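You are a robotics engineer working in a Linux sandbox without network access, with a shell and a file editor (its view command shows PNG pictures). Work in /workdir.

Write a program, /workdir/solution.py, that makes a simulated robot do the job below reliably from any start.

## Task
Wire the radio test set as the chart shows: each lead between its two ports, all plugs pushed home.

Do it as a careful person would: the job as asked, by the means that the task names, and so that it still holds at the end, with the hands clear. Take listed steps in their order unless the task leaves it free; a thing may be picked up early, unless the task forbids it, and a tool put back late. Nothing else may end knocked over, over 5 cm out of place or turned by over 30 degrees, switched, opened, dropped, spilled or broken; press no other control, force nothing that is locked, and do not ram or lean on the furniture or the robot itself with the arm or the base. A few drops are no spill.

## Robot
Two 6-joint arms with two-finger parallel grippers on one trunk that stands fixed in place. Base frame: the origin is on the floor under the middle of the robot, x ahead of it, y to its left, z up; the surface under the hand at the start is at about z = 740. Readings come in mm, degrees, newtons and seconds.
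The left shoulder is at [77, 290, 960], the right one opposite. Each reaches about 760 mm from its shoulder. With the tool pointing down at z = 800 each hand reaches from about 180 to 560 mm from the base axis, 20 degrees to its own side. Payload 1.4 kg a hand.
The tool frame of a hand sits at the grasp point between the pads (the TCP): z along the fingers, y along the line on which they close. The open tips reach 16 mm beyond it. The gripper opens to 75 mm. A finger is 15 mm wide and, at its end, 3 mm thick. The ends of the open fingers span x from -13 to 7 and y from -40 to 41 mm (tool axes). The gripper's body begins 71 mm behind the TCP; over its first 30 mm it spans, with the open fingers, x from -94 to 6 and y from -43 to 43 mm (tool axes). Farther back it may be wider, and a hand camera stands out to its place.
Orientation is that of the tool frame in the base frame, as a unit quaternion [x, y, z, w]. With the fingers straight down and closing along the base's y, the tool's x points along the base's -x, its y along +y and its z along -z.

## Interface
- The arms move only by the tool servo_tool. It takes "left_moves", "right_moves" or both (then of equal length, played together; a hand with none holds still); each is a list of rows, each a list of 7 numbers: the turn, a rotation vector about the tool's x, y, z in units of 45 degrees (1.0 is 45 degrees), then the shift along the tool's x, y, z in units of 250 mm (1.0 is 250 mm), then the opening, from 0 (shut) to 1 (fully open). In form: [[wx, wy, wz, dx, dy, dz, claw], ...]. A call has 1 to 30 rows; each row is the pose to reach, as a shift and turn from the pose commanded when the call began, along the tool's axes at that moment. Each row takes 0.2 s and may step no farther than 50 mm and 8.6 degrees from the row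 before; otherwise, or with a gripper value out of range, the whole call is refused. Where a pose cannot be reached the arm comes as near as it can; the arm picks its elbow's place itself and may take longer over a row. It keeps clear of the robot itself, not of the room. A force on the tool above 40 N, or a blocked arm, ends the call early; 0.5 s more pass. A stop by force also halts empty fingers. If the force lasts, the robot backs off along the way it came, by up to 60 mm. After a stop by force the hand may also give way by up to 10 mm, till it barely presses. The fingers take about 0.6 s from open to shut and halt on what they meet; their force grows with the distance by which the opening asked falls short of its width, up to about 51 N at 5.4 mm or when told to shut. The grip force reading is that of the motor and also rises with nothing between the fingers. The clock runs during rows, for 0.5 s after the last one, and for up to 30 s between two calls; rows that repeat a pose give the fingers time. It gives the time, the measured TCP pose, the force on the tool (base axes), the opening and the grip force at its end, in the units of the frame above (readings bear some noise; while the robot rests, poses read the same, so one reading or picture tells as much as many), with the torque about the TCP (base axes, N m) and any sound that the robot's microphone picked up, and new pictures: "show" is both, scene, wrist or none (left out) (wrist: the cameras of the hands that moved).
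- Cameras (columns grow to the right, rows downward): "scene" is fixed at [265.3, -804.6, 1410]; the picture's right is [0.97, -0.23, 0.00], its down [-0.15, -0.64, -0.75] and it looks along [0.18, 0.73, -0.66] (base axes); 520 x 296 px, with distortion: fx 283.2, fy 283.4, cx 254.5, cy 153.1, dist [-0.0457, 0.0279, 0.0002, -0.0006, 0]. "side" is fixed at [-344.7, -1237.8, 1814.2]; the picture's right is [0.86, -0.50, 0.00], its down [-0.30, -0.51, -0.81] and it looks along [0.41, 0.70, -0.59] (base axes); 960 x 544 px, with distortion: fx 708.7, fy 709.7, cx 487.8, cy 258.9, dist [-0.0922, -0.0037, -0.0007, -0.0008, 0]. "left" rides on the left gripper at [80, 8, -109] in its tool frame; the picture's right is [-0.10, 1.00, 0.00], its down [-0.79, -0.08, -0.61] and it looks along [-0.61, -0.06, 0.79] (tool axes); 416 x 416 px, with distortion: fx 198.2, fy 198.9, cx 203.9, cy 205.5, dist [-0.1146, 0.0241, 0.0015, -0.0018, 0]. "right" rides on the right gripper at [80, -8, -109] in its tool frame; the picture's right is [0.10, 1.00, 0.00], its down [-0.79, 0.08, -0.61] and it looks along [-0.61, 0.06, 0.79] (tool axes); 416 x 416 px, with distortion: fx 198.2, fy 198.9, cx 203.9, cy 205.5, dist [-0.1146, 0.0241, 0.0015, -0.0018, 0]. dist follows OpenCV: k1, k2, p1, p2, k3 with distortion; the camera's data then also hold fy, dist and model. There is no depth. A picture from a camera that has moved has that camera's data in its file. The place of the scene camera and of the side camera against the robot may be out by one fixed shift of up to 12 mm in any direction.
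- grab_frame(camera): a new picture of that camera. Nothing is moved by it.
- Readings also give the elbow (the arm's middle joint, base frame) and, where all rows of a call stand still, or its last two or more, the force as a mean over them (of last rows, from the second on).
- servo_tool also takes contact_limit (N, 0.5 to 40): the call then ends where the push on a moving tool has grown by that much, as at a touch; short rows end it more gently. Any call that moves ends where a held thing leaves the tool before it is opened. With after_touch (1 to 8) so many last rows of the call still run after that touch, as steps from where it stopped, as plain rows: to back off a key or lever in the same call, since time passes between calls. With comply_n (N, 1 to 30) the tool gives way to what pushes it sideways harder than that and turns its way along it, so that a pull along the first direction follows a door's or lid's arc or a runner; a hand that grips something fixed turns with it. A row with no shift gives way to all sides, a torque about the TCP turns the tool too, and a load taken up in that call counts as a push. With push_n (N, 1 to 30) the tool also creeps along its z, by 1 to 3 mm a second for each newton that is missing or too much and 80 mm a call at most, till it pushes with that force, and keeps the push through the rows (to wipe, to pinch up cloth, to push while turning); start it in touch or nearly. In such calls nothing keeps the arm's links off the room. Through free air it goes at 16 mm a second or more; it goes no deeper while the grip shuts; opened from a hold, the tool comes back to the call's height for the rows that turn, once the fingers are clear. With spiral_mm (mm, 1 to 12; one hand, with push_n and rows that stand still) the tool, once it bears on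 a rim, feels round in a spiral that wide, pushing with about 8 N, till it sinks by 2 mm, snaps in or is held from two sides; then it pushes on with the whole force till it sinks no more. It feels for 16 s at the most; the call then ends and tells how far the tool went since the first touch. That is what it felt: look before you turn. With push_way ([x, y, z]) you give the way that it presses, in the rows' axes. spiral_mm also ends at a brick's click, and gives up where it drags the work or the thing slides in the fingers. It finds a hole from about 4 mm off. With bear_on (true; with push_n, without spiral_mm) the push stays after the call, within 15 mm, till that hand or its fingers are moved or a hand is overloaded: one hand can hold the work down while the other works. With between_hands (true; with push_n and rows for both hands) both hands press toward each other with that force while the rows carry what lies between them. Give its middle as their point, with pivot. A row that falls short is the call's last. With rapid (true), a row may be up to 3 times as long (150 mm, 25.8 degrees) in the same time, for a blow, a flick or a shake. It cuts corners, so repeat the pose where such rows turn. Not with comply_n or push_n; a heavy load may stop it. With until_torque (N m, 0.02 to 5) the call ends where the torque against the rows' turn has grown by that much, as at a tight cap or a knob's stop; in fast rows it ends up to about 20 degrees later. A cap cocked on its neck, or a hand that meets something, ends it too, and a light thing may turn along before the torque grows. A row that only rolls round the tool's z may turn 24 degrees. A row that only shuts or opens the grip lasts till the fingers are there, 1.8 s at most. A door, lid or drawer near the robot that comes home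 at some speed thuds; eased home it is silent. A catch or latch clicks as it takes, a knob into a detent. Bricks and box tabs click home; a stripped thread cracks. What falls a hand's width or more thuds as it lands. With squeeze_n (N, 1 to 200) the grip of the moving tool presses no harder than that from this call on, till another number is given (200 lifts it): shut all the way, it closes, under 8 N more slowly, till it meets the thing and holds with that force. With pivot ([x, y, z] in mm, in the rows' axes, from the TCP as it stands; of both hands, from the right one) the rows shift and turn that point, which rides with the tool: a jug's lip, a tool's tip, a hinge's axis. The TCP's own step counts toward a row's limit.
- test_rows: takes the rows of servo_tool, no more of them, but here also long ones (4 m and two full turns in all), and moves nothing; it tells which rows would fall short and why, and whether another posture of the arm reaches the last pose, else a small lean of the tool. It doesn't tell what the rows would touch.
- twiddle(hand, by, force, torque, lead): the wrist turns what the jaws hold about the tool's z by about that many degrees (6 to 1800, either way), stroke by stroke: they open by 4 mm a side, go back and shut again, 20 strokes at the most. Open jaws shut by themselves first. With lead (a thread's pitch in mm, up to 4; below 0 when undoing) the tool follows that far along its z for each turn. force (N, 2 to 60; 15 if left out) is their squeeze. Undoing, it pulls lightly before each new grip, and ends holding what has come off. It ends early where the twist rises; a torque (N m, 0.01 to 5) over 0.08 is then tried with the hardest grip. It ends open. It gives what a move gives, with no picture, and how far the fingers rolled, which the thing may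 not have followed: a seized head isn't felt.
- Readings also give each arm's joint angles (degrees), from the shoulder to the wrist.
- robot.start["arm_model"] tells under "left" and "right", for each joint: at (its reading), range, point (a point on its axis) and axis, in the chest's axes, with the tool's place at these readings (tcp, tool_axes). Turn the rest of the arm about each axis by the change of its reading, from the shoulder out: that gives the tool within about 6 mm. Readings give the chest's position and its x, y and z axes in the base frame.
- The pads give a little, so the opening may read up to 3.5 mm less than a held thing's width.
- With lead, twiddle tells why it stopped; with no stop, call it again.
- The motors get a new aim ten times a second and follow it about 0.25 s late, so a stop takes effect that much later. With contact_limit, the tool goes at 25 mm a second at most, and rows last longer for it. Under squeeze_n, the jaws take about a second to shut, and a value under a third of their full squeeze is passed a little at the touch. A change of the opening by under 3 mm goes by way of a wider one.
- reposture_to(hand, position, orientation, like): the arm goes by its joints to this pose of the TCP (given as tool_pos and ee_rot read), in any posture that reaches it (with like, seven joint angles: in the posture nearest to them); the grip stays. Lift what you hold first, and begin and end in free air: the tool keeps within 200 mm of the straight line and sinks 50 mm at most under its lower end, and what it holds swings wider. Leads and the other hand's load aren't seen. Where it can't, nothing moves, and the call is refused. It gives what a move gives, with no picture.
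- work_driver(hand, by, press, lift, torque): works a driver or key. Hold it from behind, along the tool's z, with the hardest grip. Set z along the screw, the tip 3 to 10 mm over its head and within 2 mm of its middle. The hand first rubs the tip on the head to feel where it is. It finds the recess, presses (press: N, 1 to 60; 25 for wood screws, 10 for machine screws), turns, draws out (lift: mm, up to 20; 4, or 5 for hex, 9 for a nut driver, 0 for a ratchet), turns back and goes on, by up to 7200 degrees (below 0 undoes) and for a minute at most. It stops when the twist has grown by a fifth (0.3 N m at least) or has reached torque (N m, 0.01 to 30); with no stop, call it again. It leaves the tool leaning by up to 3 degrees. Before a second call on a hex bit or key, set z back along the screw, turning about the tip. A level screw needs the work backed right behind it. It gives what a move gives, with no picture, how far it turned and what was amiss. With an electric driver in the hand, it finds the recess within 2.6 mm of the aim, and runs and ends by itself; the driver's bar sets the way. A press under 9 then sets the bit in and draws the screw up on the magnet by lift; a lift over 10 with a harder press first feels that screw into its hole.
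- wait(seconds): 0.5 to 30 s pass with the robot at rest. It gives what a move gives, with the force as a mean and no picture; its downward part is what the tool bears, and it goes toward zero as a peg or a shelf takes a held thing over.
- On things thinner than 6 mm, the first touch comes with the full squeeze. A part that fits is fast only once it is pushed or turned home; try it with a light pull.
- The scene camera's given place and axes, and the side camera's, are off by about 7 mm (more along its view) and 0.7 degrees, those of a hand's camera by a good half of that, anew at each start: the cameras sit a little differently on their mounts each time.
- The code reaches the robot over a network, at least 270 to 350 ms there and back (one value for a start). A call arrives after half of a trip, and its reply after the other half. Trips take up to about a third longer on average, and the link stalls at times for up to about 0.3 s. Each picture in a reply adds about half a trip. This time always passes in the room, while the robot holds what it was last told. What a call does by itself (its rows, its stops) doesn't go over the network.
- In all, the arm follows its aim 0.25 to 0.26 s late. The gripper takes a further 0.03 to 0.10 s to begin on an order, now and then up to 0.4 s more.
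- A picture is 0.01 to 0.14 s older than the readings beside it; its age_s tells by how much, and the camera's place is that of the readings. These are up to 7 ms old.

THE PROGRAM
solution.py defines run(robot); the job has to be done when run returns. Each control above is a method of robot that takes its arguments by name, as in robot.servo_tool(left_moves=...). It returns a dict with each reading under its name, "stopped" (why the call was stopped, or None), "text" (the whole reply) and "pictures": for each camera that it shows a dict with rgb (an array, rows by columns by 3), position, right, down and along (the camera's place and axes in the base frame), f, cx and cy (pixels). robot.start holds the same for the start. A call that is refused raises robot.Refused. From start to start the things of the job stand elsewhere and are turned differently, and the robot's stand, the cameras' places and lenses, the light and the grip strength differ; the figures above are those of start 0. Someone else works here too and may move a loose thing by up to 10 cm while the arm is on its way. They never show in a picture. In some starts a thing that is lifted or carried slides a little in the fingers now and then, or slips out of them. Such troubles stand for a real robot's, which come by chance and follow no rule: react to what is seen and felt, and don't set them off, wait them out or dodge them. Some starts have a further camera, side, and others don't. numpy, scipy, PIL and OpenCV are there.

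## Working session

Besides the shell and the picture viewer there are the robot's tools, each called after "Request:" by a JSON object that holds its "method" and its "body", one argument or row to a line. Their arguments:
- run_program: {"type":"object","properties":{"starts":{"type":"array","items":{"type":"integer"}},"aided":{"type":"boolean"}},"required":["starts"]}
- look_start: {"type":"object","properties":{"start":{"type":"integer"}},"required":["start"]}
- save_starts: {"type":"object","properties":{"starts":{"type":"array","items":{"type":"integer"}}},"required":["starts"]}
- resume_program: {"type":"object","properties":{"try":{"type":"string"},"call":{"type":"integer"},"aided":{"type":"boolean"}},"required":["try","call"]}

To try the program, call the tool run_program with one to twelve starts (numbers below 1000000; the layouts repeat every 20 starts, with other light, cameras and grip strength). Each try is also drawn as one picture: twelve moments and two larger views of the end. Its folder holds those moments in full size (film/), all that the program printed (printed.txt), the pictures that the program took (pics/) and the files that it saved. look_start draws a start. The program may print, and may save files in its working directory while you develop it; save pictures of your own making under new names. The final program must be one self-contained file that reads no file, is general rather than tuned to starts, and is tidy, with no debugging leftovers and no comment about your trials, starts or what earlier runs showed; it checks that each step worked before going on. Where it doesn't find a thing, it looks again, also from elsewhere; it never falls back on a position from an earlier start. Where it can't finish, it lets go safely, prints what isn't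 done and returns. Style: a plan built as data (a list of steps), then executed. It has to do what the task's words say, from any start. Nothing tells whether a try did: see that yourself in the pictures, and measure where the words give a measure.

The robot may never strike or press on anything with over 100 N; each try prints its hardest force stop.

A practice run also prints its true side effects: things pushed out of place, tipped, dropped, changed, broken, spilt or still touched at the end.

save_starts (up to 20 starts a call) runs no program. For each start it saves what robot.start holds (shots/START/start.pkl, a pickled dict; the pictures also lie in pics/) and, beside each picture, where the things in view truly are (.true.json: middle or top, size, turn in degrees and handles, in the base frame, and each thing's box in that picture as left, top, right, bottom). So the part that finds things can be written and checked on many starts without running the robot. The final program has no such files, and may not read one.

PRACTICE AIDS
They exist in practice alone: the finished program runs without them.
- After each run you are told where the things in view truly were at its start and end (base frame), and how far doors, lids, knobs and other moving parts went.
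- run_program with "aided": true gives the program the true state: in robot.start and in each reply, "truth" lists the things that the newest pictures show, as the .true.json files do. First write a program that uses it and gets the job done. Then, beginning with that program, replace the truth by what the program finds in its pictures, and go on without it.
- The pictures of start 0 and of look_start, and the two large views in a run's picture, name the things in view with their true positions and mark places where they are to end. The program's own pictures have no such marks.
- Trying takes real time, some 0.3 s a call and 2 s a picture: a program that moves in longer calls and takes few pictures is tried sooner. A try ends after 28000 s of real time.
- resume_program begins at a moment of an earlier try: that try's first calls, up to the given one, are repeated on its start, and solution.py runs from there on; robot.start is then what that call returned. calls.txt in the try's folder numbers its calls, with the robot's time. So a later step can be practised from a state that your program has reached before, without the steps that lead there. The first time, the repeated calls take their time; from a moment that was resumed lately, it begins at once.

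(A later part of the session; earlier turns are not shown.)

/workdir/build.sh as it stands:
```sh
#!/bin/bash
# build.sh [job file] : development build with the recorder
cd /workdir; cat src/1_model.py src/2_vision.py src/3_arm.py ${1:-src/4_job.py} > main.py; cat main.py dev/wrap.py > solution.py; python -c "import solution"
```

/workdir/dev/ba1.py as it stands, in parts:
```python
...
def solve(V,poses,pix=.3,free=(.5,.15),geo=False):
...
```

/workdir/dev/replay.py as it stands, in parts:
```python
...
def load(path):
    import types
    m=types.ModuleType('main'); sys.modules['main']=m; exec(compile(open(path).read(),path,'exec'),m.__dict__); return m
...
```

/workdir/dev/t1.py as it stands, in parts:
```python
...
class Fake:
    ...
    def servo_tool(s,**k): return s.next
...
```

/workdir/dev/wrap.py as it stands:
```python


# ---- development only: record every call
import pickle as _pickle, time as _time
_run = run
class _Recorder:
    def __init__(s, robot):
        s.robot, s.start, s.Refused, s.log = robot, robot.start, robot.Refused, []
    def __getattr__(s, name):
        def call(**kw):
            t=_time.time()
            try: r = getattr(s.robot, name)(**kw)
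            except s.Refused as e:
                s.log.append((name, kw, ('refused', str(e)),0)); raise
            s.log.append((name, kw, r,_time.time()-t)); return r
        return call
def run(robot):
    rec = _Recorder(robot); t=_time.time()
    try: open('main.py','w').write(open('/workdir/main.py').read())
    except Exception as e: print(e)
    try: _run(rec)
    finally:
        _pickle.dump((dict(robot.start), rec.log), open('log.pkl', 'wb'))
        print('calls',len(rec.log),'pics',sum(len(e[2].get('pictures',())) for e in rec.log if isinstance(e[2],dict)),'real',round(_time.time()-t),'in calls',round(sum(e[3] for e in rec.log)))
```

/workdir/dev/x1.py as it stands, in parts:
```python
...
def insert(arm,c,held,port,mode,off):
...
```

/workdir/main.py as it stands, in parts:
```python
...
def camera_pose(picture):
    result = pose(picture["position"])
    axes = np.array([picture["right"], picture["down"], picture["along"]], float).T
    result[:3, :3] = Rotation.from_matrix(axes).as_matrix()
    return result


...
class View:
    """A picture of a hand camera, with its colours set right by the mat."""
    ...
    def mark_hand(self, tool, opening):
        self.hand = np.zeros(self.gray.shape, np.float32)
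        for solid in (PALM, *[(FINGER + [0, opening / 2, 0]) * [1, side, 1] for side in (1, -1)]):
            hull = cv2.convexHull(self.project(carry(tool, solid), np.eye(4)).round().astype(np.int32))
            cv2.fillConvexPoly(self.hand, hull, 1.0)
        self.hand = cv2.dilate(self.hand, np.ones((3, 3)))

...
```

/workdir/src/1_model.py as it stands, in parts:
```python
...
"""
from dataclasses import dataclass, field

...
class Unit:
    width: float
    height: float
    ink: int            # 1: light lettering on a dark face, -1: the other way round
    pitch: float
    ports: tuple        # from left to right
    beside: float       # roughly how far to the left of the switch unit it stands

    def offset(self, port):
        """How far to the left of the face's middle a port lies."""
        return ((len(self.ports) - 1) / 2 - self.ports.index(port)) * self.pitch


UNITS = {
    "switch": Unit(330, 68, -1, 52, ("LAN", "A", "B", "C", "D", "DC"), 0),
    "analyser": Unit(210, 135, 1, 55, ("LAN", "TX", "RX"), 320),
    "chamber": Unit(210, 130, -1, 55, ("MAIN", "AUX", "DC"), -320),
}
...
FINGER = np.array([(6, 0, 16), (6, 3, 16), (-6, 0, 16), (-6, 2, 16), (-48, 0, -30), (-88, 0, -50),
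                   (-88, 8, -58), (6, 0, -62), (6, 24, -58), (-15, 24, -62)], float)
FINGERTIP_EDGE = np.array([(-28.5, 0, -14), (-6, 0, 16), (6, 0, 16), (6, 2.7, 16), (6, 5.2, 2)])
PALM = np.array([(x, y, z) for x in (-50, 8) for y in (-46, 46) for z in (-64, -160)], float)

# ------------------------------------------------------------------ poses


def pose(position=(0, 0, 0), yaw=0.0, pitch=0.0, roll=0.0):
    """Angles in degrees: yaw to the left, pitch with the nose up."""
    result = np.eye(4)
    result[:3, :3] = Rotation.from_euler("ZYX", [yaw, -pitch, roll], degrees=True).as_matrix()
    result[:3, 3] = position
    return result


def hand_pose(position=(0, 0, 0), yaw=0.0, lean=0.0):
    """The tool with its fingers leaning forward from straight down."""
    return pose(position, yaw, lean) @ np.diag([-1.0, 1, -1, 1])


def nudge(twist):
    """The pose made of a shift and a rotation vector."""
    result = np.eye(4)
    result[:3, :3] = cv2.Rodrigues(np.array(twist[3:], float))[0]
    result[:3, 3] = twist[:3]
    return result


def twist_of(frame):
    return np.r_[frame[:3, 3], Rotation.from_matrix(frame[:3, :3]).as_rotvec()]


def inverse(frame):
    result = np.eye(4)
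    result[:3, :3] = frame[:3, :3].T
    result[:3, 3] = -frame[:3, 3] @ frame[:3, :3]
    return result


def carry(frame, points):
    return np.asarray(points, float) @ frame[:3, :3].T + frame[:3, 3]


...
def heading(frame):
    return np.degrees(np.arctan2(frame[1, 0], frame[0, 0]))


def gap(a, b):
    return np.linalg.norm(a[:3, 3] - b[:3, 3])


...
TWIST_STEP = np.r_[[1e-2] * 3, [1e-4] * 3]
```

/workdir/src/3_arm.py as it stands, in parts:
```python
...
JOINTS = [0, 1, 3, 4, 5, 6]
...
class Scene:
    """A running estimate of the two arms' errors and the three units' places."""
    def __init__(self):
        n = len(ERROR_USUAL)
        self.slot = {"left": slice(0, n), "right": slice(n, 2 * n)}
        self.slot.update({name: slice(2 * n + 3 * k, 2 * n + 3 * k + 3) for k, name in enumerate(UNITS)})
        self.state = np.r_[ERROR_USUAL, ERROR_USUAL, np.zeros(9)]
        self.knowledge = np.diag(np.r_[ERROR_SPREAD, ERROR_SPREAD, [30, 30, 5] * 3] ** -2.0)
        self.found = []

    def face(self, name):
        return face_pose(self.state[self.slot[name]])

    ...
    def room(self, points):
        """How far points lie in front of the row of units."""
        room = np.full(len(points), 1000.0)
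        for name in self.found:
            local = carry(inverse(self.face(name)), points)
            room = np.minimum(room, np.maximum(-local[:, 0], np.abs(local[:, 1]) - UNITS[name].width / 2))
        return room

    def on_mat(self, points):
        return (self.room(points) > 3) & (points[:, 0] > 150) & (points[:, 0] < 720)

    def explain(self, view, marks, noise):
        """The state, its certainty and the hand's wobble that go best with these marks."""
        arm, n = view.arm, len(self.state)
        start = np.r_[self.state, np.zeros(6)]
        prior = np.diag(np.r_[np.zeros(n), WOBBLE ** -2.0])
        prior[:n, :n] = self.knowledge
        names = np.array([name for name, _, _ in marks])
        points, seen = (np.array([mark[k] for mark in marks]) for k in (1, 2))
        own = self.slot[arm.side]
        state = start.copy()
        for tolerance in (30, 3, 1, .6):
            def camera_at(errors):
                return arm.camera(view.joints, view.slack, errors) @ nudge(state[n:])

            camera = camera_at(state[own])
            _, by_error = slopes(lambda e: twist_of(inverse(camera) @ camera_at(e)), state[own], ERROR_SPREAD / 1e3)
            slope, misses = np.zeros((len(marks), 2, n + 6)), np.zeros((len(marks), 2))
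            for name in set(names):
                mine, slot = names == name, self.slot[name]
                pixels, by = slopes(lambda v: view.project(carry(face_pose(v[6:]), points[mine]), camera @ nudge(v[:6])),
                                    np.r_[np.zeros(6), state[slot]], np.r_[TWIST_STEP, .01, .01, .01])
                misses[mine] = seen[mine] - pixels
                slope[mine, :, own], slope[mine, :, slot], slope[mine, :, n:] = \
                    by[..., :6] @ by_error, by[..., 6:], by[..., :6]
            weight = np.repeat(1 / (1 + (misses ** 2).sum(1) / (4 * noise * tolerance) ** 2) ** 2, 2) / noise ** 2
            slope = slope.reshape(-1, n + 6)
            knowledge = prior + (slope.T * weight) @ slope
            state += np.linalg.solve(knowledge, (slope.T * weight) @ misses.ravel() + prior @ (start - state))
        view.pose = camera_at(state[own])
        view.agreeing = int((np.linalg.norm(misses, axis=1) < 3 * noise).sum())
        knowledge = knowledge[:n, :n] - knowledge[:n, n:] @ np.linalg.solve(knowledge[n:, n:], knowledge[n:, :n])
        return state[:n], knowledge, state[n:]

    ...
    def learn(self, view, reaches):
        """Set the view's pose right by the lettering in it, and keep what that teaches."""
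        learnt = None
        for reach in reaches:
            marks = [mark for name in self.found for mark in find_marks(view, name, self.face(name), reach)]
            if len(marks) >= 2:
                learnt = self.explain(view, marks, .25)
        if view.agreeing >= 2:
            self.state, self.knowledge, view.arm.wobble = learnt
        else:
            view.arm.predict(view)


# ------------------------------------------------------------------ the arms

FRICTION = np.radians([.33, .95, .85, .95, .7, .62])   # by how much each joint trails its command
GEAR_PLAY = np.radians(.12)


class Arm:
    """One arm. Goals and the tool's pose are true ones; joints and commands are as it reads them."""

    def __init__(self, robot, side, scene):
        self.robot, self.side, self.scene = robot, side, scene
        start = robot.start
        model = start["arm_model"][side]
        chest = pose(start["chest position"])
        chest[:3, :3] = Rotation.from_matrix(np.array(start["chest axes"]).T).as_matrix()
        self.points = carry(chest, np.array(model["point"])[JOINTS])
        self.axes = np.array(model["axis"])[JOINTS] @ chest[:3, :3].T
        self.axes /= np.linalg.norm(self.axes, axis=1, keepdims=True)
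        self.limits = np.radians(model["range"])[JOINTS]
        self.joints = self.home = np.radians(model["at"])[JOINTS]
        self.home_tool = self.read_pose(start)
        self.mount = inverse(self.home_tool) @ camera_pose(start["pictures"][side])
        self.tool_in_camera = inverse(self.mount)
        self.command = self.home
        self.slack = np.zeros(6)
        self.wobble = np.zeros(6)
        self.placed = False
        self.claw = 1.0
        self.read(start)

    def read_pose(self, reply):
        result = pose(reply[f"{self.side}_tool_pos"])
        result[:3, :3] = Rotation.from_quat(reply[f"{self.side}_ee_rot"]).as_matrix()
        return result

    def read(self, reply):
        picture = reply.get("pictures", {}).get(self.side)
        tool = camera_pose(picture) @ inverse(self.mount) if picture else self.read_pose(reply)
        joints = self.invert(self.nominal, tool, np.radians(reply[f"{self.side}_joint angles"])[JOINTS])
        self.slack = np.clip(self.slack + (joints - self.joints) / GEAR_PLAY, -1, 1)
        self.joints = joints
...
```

View /workdir/v/a.png

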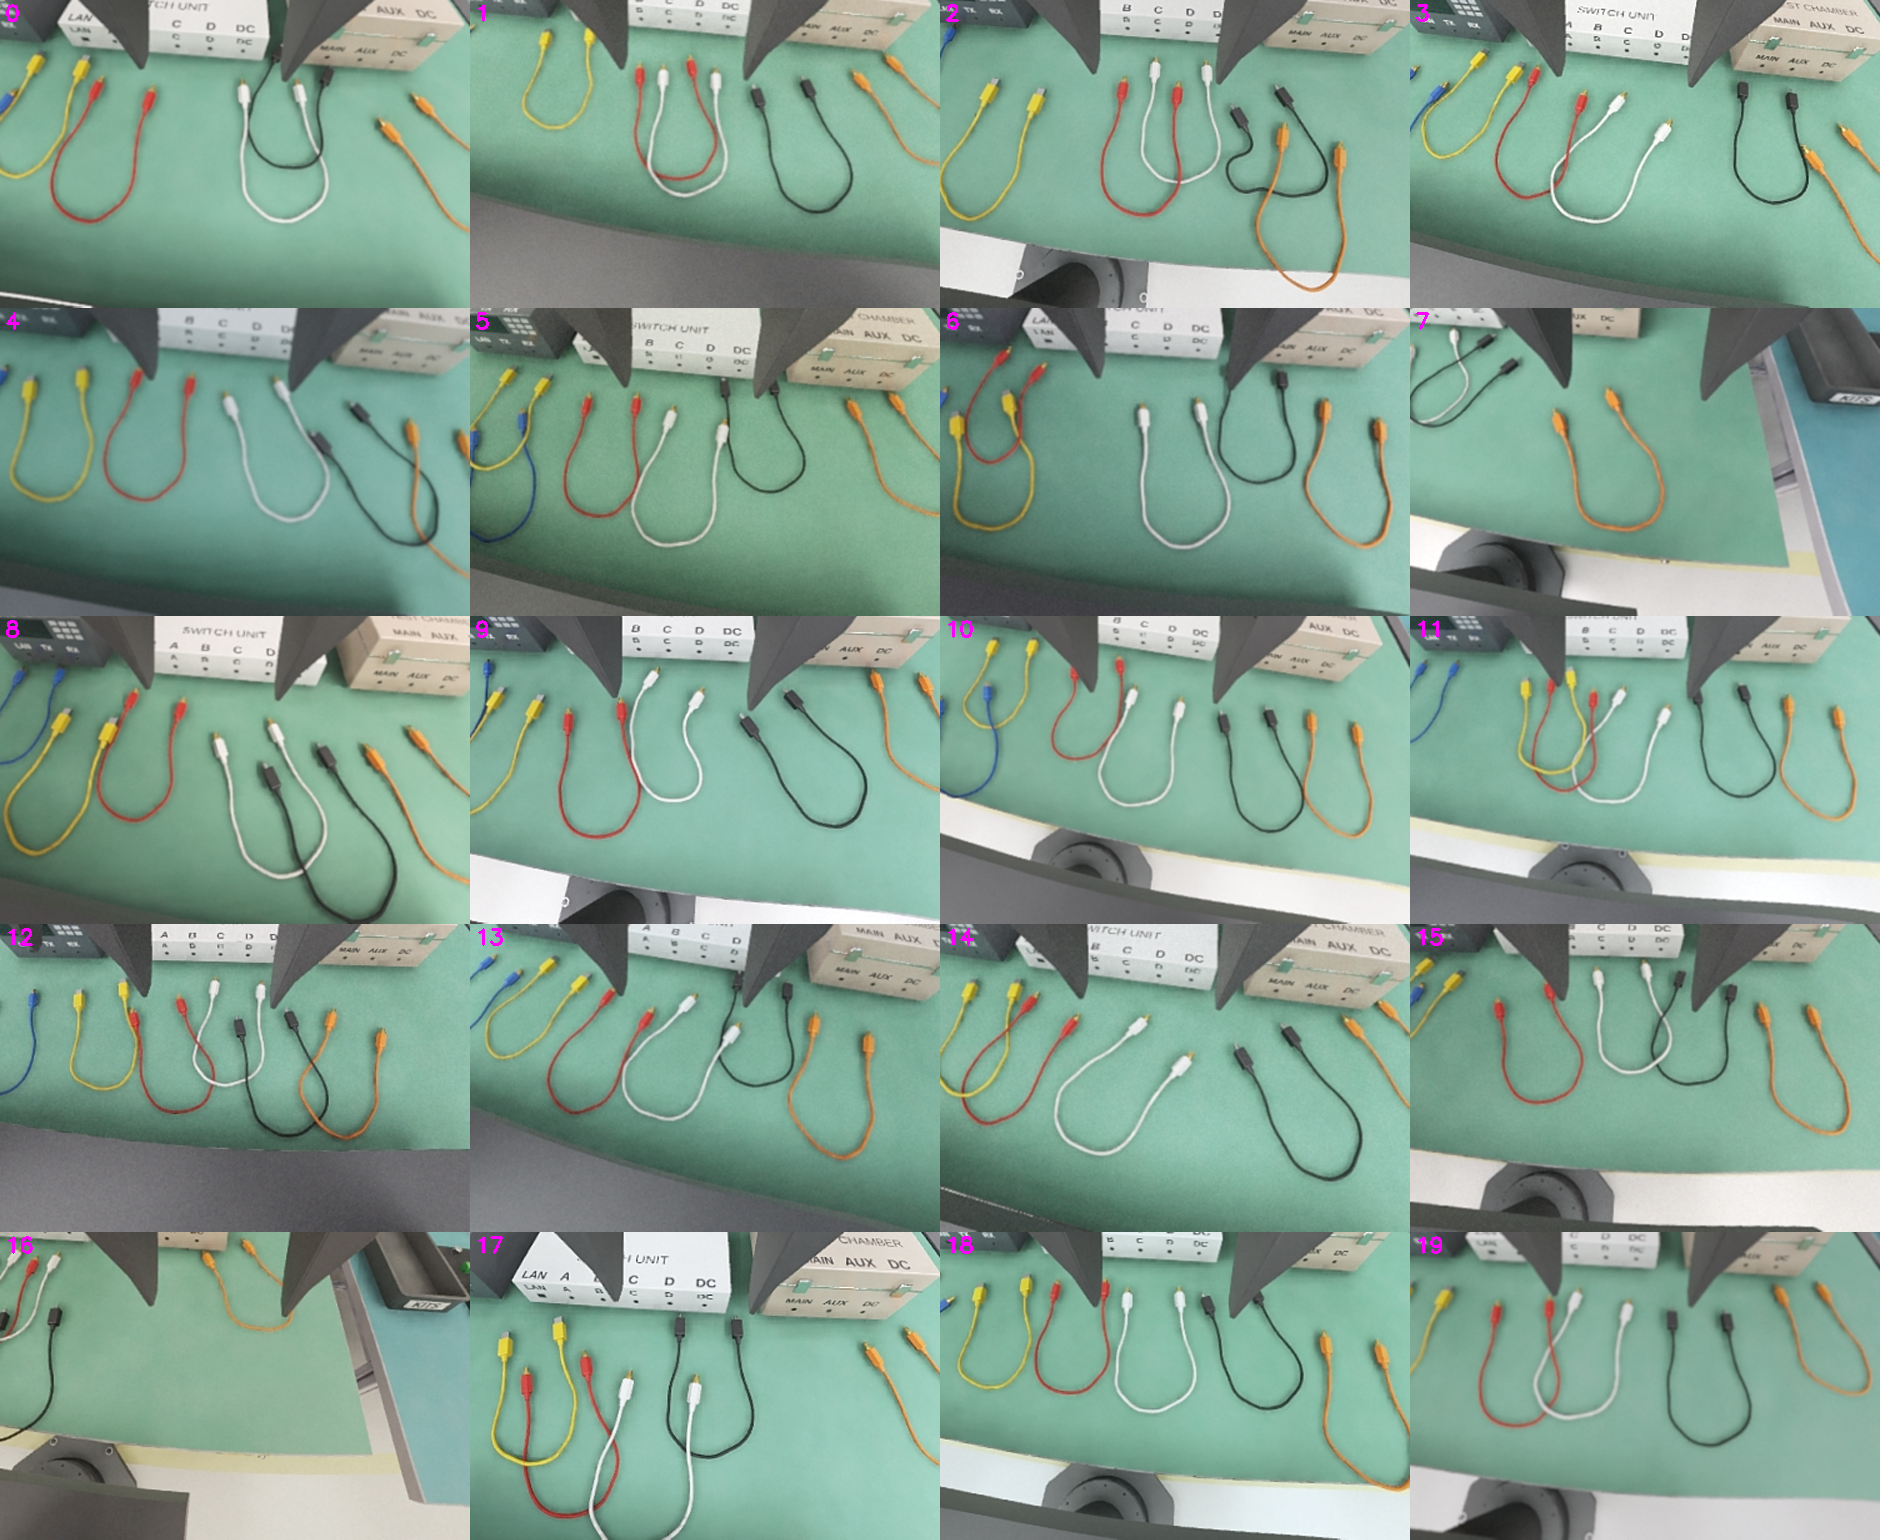

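```bash
cd /workdir; cp -r src v/src_v1; python - <<'E'
import re
p='/workdir/src/3_arm.py'; s=open(p).read()
head=s[:s.index('# ------------------------------------------------------------------ the arms')]
head=head.replace('''    def on_mat(self, points):
        return (self.room(points) > 3) & (points[:, 0] > 150) & (points[:, 0] < 720)
''','''    def on_mat(self, points):
        return (self.room(points) > 3) & (points[:, 0] > 150) & (points[:, 0] < 720)

    def clearance(self, points):
        """How far points keep from the units and from the plugs in them."""
        least = 1000.0
        for name in self.found:
            unit, local = UNITS[name], carry(inverse(self.face(name)), points)
            boxes = [((0, -unit.width / 2, 0), (260, unit.width / 2, unit.height)), *unit.fittings]
            boxes += [((-45, unit.offset(label) - 8, 22), (0, unit.offset(label) + 8, 39))
                      for label in unit.ports if (name, label) in self.plugged]
            for low, high in boxes:
                beyond = np.maximum(np.array(low) - local, local - np.array(high))
                least = min(least, (np.linalg.norm(np.maximum(beyond, 0), axis=1)
                                    + np.minimum(beyond.max(1), 0)).min())
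        return least

    def loosen(self, name, spread):
        """Allow for a unit having shifted by about so many millimetres."""
        doubt, slot = np.linalg.inv(self.knowledge), self.slot[name]
        doubt[slot, slot] += np.diag([spread, spread, spread / 4]) ** 2
        self.knowledge = np.linalg.inv(doubt)
''').replace('''        self.found = []

    def face''','''        self.found = []
        self.plugged = set()

    def face''').replace('''        view.agreeing = int((np.linalg.norm(misses, axis=1) < 3 * noise).sum())
''','''        view.agreeing = list(names[np.linalg.norm(misses, axis=1) < 3 * noise])
''').replace('if view.agreeing >= 2:','if len(view.agreeing) >= 2:')
arm='''# ------------------------------------------------------------------ the arms

FRICTION = np.radians([.3, .95, .75, .8, .65, .5])      # by how much a joint trails its command
STIFFNESS = np.array([80, 80, 80, 10, 10, 10]) * 1e3    # N mm per radian
GEAR_PLAY = np.radians(.12)


def line(start, end, pace, turn=6.0):
    """Poses along the straight way, at most so many millimetres and degrees apart."""
    twist = twist_of(inverse(start) @ end)
    count = int(np.ceil(max(np.linalg.norm(twist[:3]) / pace, np.degrees(np.linalg.norm(twist[3:])) / turn, .01)))
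    return [start @ nudge(twist * (k + 1) / count) for k in range(count)]


class Arm:
    """One arm. Goals and the tool's pose are true ones; joints and commands are as it reads them."""

    def __init__(self, robot, side, scene):
        self.robot, self.side, self.scene = robot, side, scene
        start = robot.start
        model = start["arm_model"][side]
        chest = pose(start["chest position"])
        chest[:3, :3] = Rotation.from_matrix(np.array(start["chest axes"]).T).as_matrix()
        self.points = carry(chest, np.array(model["point"])[JOINTS])
        self.axes = np.array(model["axis"])[JOINTS] @ chest[:3, :3].T
        self.axes /= np.linalg.norm(self.axes, axis=1, keepdims=True)
        self.limits = np.radians(model["range"])[JOINTS]
        self.command = self.home = np.radians(model["at"])[JOINTS]
        self.home_tool = self.read_pose(start)
        self.mount = inverse(self.home_tool) @ camera_pose(start["pictures"][side])
        self.tool_in_camera = inverse(self.mount)
        self.friction = FRICTION
        self.slack = np.zeros(6)
        self.wobble = np.zeros(6)
        self.placed = False
        self.claw = 75.0
        self.read(start)

    def read_pose(self, reply):
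        result = pose(reply[f"{self.side}_tool_pos"])
        result[:3, :3] = Rotation.from_quat(reply[f"{self.side}_ee_rot"]).as_matrix()
        return result

    def read(self, reply):
        self.reply = reply
        angles = np.radians(reply[f"{self.side}_joint angles"])[JOINTS]
        self.joints = self.invert(self.nominal, self.read_pose(reply), angles)
        self.opening = reply[f"{self.side}_grip_width"]
        self.force = np.array(reply.get(f"{self.side}_mean force", reply[f"{self.side}_wrist_force"]))

    # -- kinematics

    def chain(self, joints):
        """The tool's pose as the arm reckons it, and each joint's axis and a point on it."""
        frame, axes, points = np.eye(4), [], []
        for axis, point, angle in zip(self.axes, self.points, joints - self.home):
            axes.append(frame[:3, :3] @ axis)
            points.append(carry(frame, point))
            turn = np.eye(4)
            turn[:3, :3] = cv2.Rodrigues(axis * angle)[0]
            turn[:3, 3] = point - turn[:3, :3] @ point
            frame = frame @ turn
        return frame @ self.home_tool, np.array(axes), np.array(points)

    def nominal(self, joints):
        return self.chain(joints)[0]

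    def camera(self, joints, slack, errors):
        zeros, sag, play, hand, foot = np.split(errors, [6, 10, 13, 19])
        tool, axes, points = self.chain(joints)
        weight = carry(tool, (-45, 0, -150))
        loads = np.array([(weight + points[2] + points[3]) / 3, (weight + points[3]) / 2, weight, weight])
        arms = loads - points[1:5]
        true = joints + zeros
        true[1:5] += sag * (arms[:, 0] * axes[1:5, 1] - arms[:, 1] * axes[1:5, 0]) / 300
        true[[0, 4, 5]] += play * slack[[0, 4, 5]]
        stand = pose(self.points[0]) @ nudge(np.r_[foot, 0]) @ pose(-self.points[0])
        return stand @ self.nominal(true) @ nudge(hand) @ self.mount

    def true(self, joints):
        errors = self.scene.state[self.scene.slot[self.side]]
        return self.camera(joints, self.slack, errors) @ nudge(self.wobble) @ self.tool_in_camera

    @property
    def tool(self):
        return self.true(self.joints)

    def invert(self, forward, goal, joints):
        for _ in range(25):
            tool = forward(joints)
            miss = np.r_[goal[:3, 3] - tool[:3, 3], twist_of(goal @ inverse(tool))[3:]]
            if np.abs(miss / TWIST_STEP).max() < 1:
                break
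            _, axes, points = self.chain(joints)
            slope = np.c_[np.cross(axes, tool[:3, 3] - points) / 300, axes].T
            step = np.linalg.solve(slope.T @ slope + 1e-4 * np.eye(6), slope.T @ (miss / [300, 300, 300, 1, 1, 1]))
            joints = joints + step * min(1, .5 / np.abs(step).max())
        return joints

    def margin(self, goal):
        """How many degrees the joints keep from their limits at a goal; below 0 it is out of reach."""
        wrist = carry(goal, (-45, 0, -240)) - self.points[0]
        swing = np.arctan2(wrist[1], wrist[0])
        joints = np.array([-swing, .4, 2, 0, np.pi / 2, np.radians(heading(goal @ hand_pose())) - swing])
        joints[5] = (joints[5] + np.pi) % (2 * np.pi) - np.pi
        joints = self.invert(self.true, goal, joints)
        if gap(self.true(joints), goal) > 1:
            return -100.0
        limits = self.limits + np.radians([[50, -75], [60, 0], [18, 0], [0, 0], [0, 0], [0, 0]])
        return np.degrees(min((joints - limits[:, 0]).min(), (limits[:, 1] - joints).min()))

    # -- motion

    def send(self, commands, **options):
        """Command these joint angles, a row each. Tells whether the arm went through them all."""
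        poses = [self.nominal(self.command)]
        for command in commands:
            poses += line(poses[-1], self.nominal(command), 48, 8.3)
        self.heard = ""
        while True:
            rows = [twist_of(inverse(poses[0]) @ each) for each in poses[1:31]]
            rows = [[*map(float, np.r_[row[3:] / np.radians(45), row[:3] / 250]), self.claw / 75] for row in rows]
            poses = poses[len(rows):]
            self.read(self.robot.servo_tool(**{f"{self.side}_moves": rows}, **(options if len(poses) == 1 else {})))
            self.heard += str(self.reply.get("heard", ""))
            self.scene.popped |= "pop" in self.heard
            if self.reply["stopped"] or "out of reach" in self.reply["text"]:
                self.command = self.joints
                return False
            if len(poses) == 1:
                self.command = commands[-1]
                return True

    def follow(self, goals, rest=2, pushes=None, touch=False, **options):
        """Pass through goals, leading each joint by its friction and by what it yields to a push."""
        start = joints = self.joints
        lead = np.clip(self.command - joints, -self.friction, self.friction)
        slack, commands = self.slack, []
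        for k, goal in enumerate(goals):
            step = self.invert(self.true, goal, joints) - joints
            joints = joints + step
            lead = np.clip(lead + 12 * step, -self.friction, self.friction)
            slack = np.clip(slack + step / GEAR_PLAY, -1, 1)
            commands.append(joints + lead)
            if pushes is not None:
                tool, axes, points = self.chain(joints)
                commands[-1] += np.cross(axes, tool[:3, 3] - points) @ pushes[k] / STIFFNESS
        whole = self.send(commands + commands[-1:] * rest, **options)
        moved = self.joints - start
        self.slack = np.where(np.abs(moved) > 4 * GEAR_PLAY, slack, np.clip(self.slack + moved / GEAR_PLAY, -1, 1))
        if whole and not touch and np.linalg.norm(self.force) < 7:
            driven = np.where(np.abs(lead) > .9 * self.friction, np.sign(lead), 0)
            short = joints - self.joints
            self.friction = np.clip(self.friction + .2 * short * driven, .6 * FRICTION, 2 * FRICTION)
            excess = self.command - self.joints - np.clip(self.command - self.joints, -self.friction, self.friction)
            self.command = self.command - .5 * np.where(driven, short, excess)
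        return whole

    def move(self, *goals, pace=32.0, **options):
        """Go straight from goal to goal, and ease into the last."""
        poses = [self.tool]
        for goal in goals:
            poses += line(poses[-1], goal, pace)
        last = twist_of(inverse(poses[-1]) @ poses[-2])
        easing = [poses[-1] @ nudge(last * share) for share in (.4, .12)] if gap(*poses[-2:]) > 5 else []
        return self.follow(poses[1:-1] + easing + poses[-1:], **options)

    def settle(self, goal, point, tolerance, tries=3):
        """Creep on till a point of the tool is within a tolerance (goal's axes) of where the goal has it."""
        for _ in range(tries):
            if (np.abs(self.miss(goal, point)) < tolerance).all() or not self.move(goal):
                break

    def miss(self, goal, point):
        """By how much a point of the tool is off its goal: ahead, to the left and up."""
        return (carry(self.tool, point) - carry(goal, point)) @ pose(yaw=heading(goal @ hand_pose()))[:3, :3]

    def grip(self, opening):
        self.claw = float(opening)
        return self.send([self.command] * 2)

    # -- sight

    def picture(self):
        if self.side not in self.reply.get("pictures", {}):
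            self.send([self.command], show="wrist")
        view = View(self.reply["pictures"][self.side])
        view.joints = self.invert(self.nominal, view.pose @ inverse(self.mount), self.joints)
        view.arm, view.slack, view.opening = self, self.slack, self.opening
        return view

    def predict(self, view):
        """Give a view the pose that the readings lead one to expect."""
        self.wobble = np.zeros(6)
        view.pose = self.camera(view.joints, view.slack, self.scene.state[self.scene.slot[self.side]])
        view.mark_hand(self.tool_in_camera, view.opening)
        view.agreeing = []

    def look(self):
        """The newest picture, with its true pose."""
        view = self.picture()
        self.predict(view)
        self.scene.learn(view, (6,))
        return view

'''
head=head.replace("        self.plugged = set()\n","        self.plugged = set()\n        self.popped = False     # whether a plug was heard to come out\n")
open(p,'w').write(head+arm)
p='/workdir/src/1_model.py'; s=open(p).read()
s=s.replace("from dataclasses import dataclass, field","from dataclasses import dataclass")
s=s.replace('''    beside: float       # roughly how far to the left of the switch unit it stands
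''','''    beside: float       # roughly how far to the left of the switch unit it stands
    fittings: tuple = ()    # boxes that stand out from the face
''')
s=s.replace('Unit(210, 135, 1,','Unit(210, 128, 1,').replace('("MAIN", "AUX", "DC"), -320),','("MAIN", "AUX", "DC"), -320,\n                    (((-8, 55, 72), (0, 75, 104)), ((-8, -75, 72), (0, -55, 104)))),')
s=s.replace('''PALM = np.array([(x, y, z) for x in (-50, 8) for y in (-46, 46) for z in (-64, -160)], float)
''','''PALM = np.array([(x, y, z) for x in (-50, 8) for y in (-46, 46) for z in (-64, -160)], float)


def edges(corners):
    """Points along all the lines between some corners."""
    corners = np.array(corners, float)
    pairs = [(a, b) for k, a in enumerate(corners) for b in corners[:k]]
    return np.vstack([np.linspace(a, b, 7) for a, b in pairs])


def box(xs, ys, zs):
    return [(x, y, z) for x in xs for y in ys for z in zs]


JAW = 26.0      # the opening with which plugs are taken
HAND = np.vstack([*[edges((FINGER + [0, JAW / 2, 0]) * [1, side, 1]) for side in (1, -1)],
                  edges(box((-94, 6), (-43, 43), (-71, -101))),
                  edges(box((-80, -10), (-35, 35), (-101, -240))),
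                  edges(box((6, 80), (-30, 30), (-100, -125)) + box((99,), (-30, 30), (-121,)))])
''')
s=s.replace('''def pose(position=(0, 0, 0), yaw=0.0, pitch=0.0, roll=0.0):
    """Angles in degrees: yaw to the left, pitch with the nose up."""
    result = np.eye(4)
    result[:3, :3] = Rotation''','''def pose(position=(0, 0, 0), yaw=0.0, pitch=0.0, roll=0.0):
    """Angles in degrees: yaw to the left, pitch with the nose up."""
    result = np.eye(4)
    if yaw or pitch or roll:
        result[:3, :3] = Rotation''')
open(p,'w').write(s)
E
./build.sh /dev/null 2>&1 | tail -1; cat > dev/reach.py <<'E'
import sys; sys.path.insert(0,'/workdir'); sys.path.insert(0,'/workdir/dev')
import pickle,numpy as np,main as m,time
np.set_printoptions(precision=2,suppress=True,linewidth=220)
class R: start=pickle.load(open('/workdir/shots/0/start.pkl','rb'))
sc=m.Scene(); a=m.Arm(R,'left',sc)
print(np.degrees(a.home), m.heading(a.home_tool@m.hand_pose()))
t=time.time()
for lean,z in ((48,757),(10,757),(5,830)):
  for yaw in (-110,-70,-35,0,35,70):
    print('lean',lean,'yaw',yaw,'z',z,' y=',*[f'{y:4d}' for y in range(-250,551,100)])
    for x in (280,380,480,560):
        print(' '*20,x,*[f'{a.margin(m.hand_pose((x,y,z),yaw,lean)):4.0f}' for y in range(-250,551,100)])
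print(time.time()-t)
E
python dev/reach.py
```

```text
NameError: name 'run' is not defined
[29.34 12.39 90.63 77.06 89.39 28.61] -0.8034970840387716
lean 48 yaw -110 z 757  y= -250 -150  -50   50  150  250  350  450  550
                     280   37   43   45   41   19  -11  -31  -43  -50
                     380 -100   45   42   35   13   -8  -25  -36 -100
                     480 -100 -100   31   28   10   -7  -20 -100 -100
                     560 -100 -100 -100 -100 -100 -100 -100 -100 -100
lean 48 yaw -70 z 757  y= -250 -150  -50   50  150  250  350  450  550
                     280   30   35   39   21   12   18    4  -14  -24
                     380   40   47   56   43   36   40   20    0  -12
                     480 -100   48   61   54   47   42   28   11 -100
                     560 -100 -100   43   52   46   42   33   -3 -100
lean 48 yaw -35 z 757  y= -250 -150  -50   50  150  250  350  450  550
                     280   24   28   34   20    3   -2   11   28   14
                     380   34   40   47   36   24   21   29   43   33
                     480 -100   49   57   58   48   45   52   46   42
                     560 -100   17   56   66   70   62   54   48   39
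lean 48 yaw 0 z 757  y= -250 -150  -50   50  150  250  350  450  550
                     280 -100   24   28   34   11   -5   -5   11   34
                     380 -100   35   41   45   27   17   17   27   45
                     480 -100   26   51   61   49   41   41   49   60
                     560 -100 -100   43   64   70   62   62   70   64
lean 48 yaw 35 z 757  y= -250 -150  -50   50  150  250  350  450  550
                     280 -100 -100    6   14   28   11   -2    3   20
                     380 -100 -100   22   33   43   29   21   24   36
                     480 -100 -100   20   43   46   52   45   48   58
                     560 -100 -100 -100   39   48   54   63   70   66
lean 48 yaw 70 z 757  y= -250 -150  -50   50  150  250  350  450  550
                     280 -100 -100  -29  -24  -14    5   18   12   21
                     380 -100 -100 -100  -12    0   20   40   36   43
                     480 -100 -100 -100 -100   11   29   42   48   55
                     560 -100 -100 -100 -100    0   33   43   47   53
lean 10 yaw -110 z 757  y= -250 -150  -50   50  150  250  350  450  550
                     280 -100   33   39   47   39   24   -2  -25  -40
                     380 -100 -100   39   48   36   19    1  -16  -29
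                     480 -100 -100 -100   33   30   17    3  -11  -22
                     560 -100 -100 -100 -100   18   15    3   -8 -100
lean 10 yaw -70 z 757  y= -250 -150  -50   50  150  250  350  450  550
                     280 -100   34   40   49   40   30   30   17    1
                     380 -100 -100   44   56   62   55   42   25   12
                     480 -100 -100 -100   39   47   49   43   30   19
                     560 -100 -100 -100 -100   17   31   30   18 -100
lean 10 yaw -35 z 757  y= -250 -150  -50   50  150  250  350  450  550
                     280 -100   34   41   50   40   30   30   40   37
                     380 -100 -100   44   57   63   55   55   60   47
                     480 -100 -100 -100   41   50   53   52   46   35
                     560 -100 -100 -100 -100   16   33   33   17 -100
lean 10 yaw 0 z 757  y= -250 -150  -50   50  150  250  350  450  550
                     280 -100   32   42   51   40   30   30   40   51
                     380 -100 -100   42   55   63   55   55   63   55
                     480 -100 -100 -100   40   50   55   55   50   39
                     560 -100 -100 -100 -100   16   32   32   16 -100
lean 10 yaw 35 z 757  y= -250 -150  -50   50  150  250  350  450  550
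                     280 -100   21   27   37   39   30   30   40   50
                     380 -100 -100   36   47   60   55   55   63   57
                     480 -100 -100 -100   35   47   52   54   50   41
                     560 -100 -100 -100 -100   17   33   33   16 -100
lean 10 yaw 70 z 757  y= -250 -150  -50   50  150  250  350  450  550
                     280 -100  -15   -9    1   17   29   30   40   48
                     380 -100 -100    2   12   25   42   55   62   56
                     480 -100 -100 -100   19   30   43   49   47   39
                     560 -100 -100 -100 -100   18   30   31   17 -100
lean 5 yaw -110 z 830  y= -250 -150  -50   50  150  250  350  450  550
                     280 -100   11   35   44   39   28    2  -22  -38
                     380 -100 -100   23   35   38   22    4  -14  -28
                     480 -100 -100 -100   19   29   19    5   -9  -20
                     560 -100 -100 -100 -100    2   15    5   -6 -100
lean 5 yaw -70 z 830  y= -250 -150  -50   50  150  250  350  450  550
                     280 -100   -5   35   45   41   32   30   20    4
                     380 -100 -100   22   36   43   45   44   28   14
                     480 -100 -100 -100   17   29   33   33   29   19
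                     560 -100 -100 -100 -100 -100   12   13 -100 -100
lean 5 yaw -35 z 830  y= -250 -150  -50   50  150  250  350  450  550
                     280 -100    4   35   46   42   34   33   39   39
                     380 -100 -100   22   36   43   46   46   42   35
                     480 -100 -100 -100   16   29   33   33   29   18
                     560 -100 -100 -100 -100 -100   -6    4 -100 -100
lean 5 yaw 0 z 830  y= -250 -150  -50   50  150  250  350  450  550
                     280 -100   13   35   45   41   34   34   41   45
                     380 -100 -100   22   36   43   46   46   43   36
                     480 -100 -100 -100   16   29   34   34   29   16
                     560 -100 -100 -100 -100 -100 -100 -100 -100 -100
lean 5 yaw 35 z 830  y= -250 -150  -50   50  150  250  350  450  550
                     280 -100   16   29   40   39   33   34   42   46
                     380 -100 -100   23   36   42   46   46   43   36
                     480 -100 -100 -100   18   29   33   33   29   15
                     560 -100 -100 -100 -100 -100    5   -6 -100 -100
lean 5 yaw 70 z 830  y= -250 -150  -50   50  150  250  350  450  550
                     280 -100  -13   -6    4   20   30   32   41   45
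                     380 -100 -100    4   14   28   44   45   43   36
                     480 -100 -100 -100   19   29   33   33   29   17
                     560 -100 -100 -100 -100 -100   13   12 -100 -100
4.5143351554870605
```

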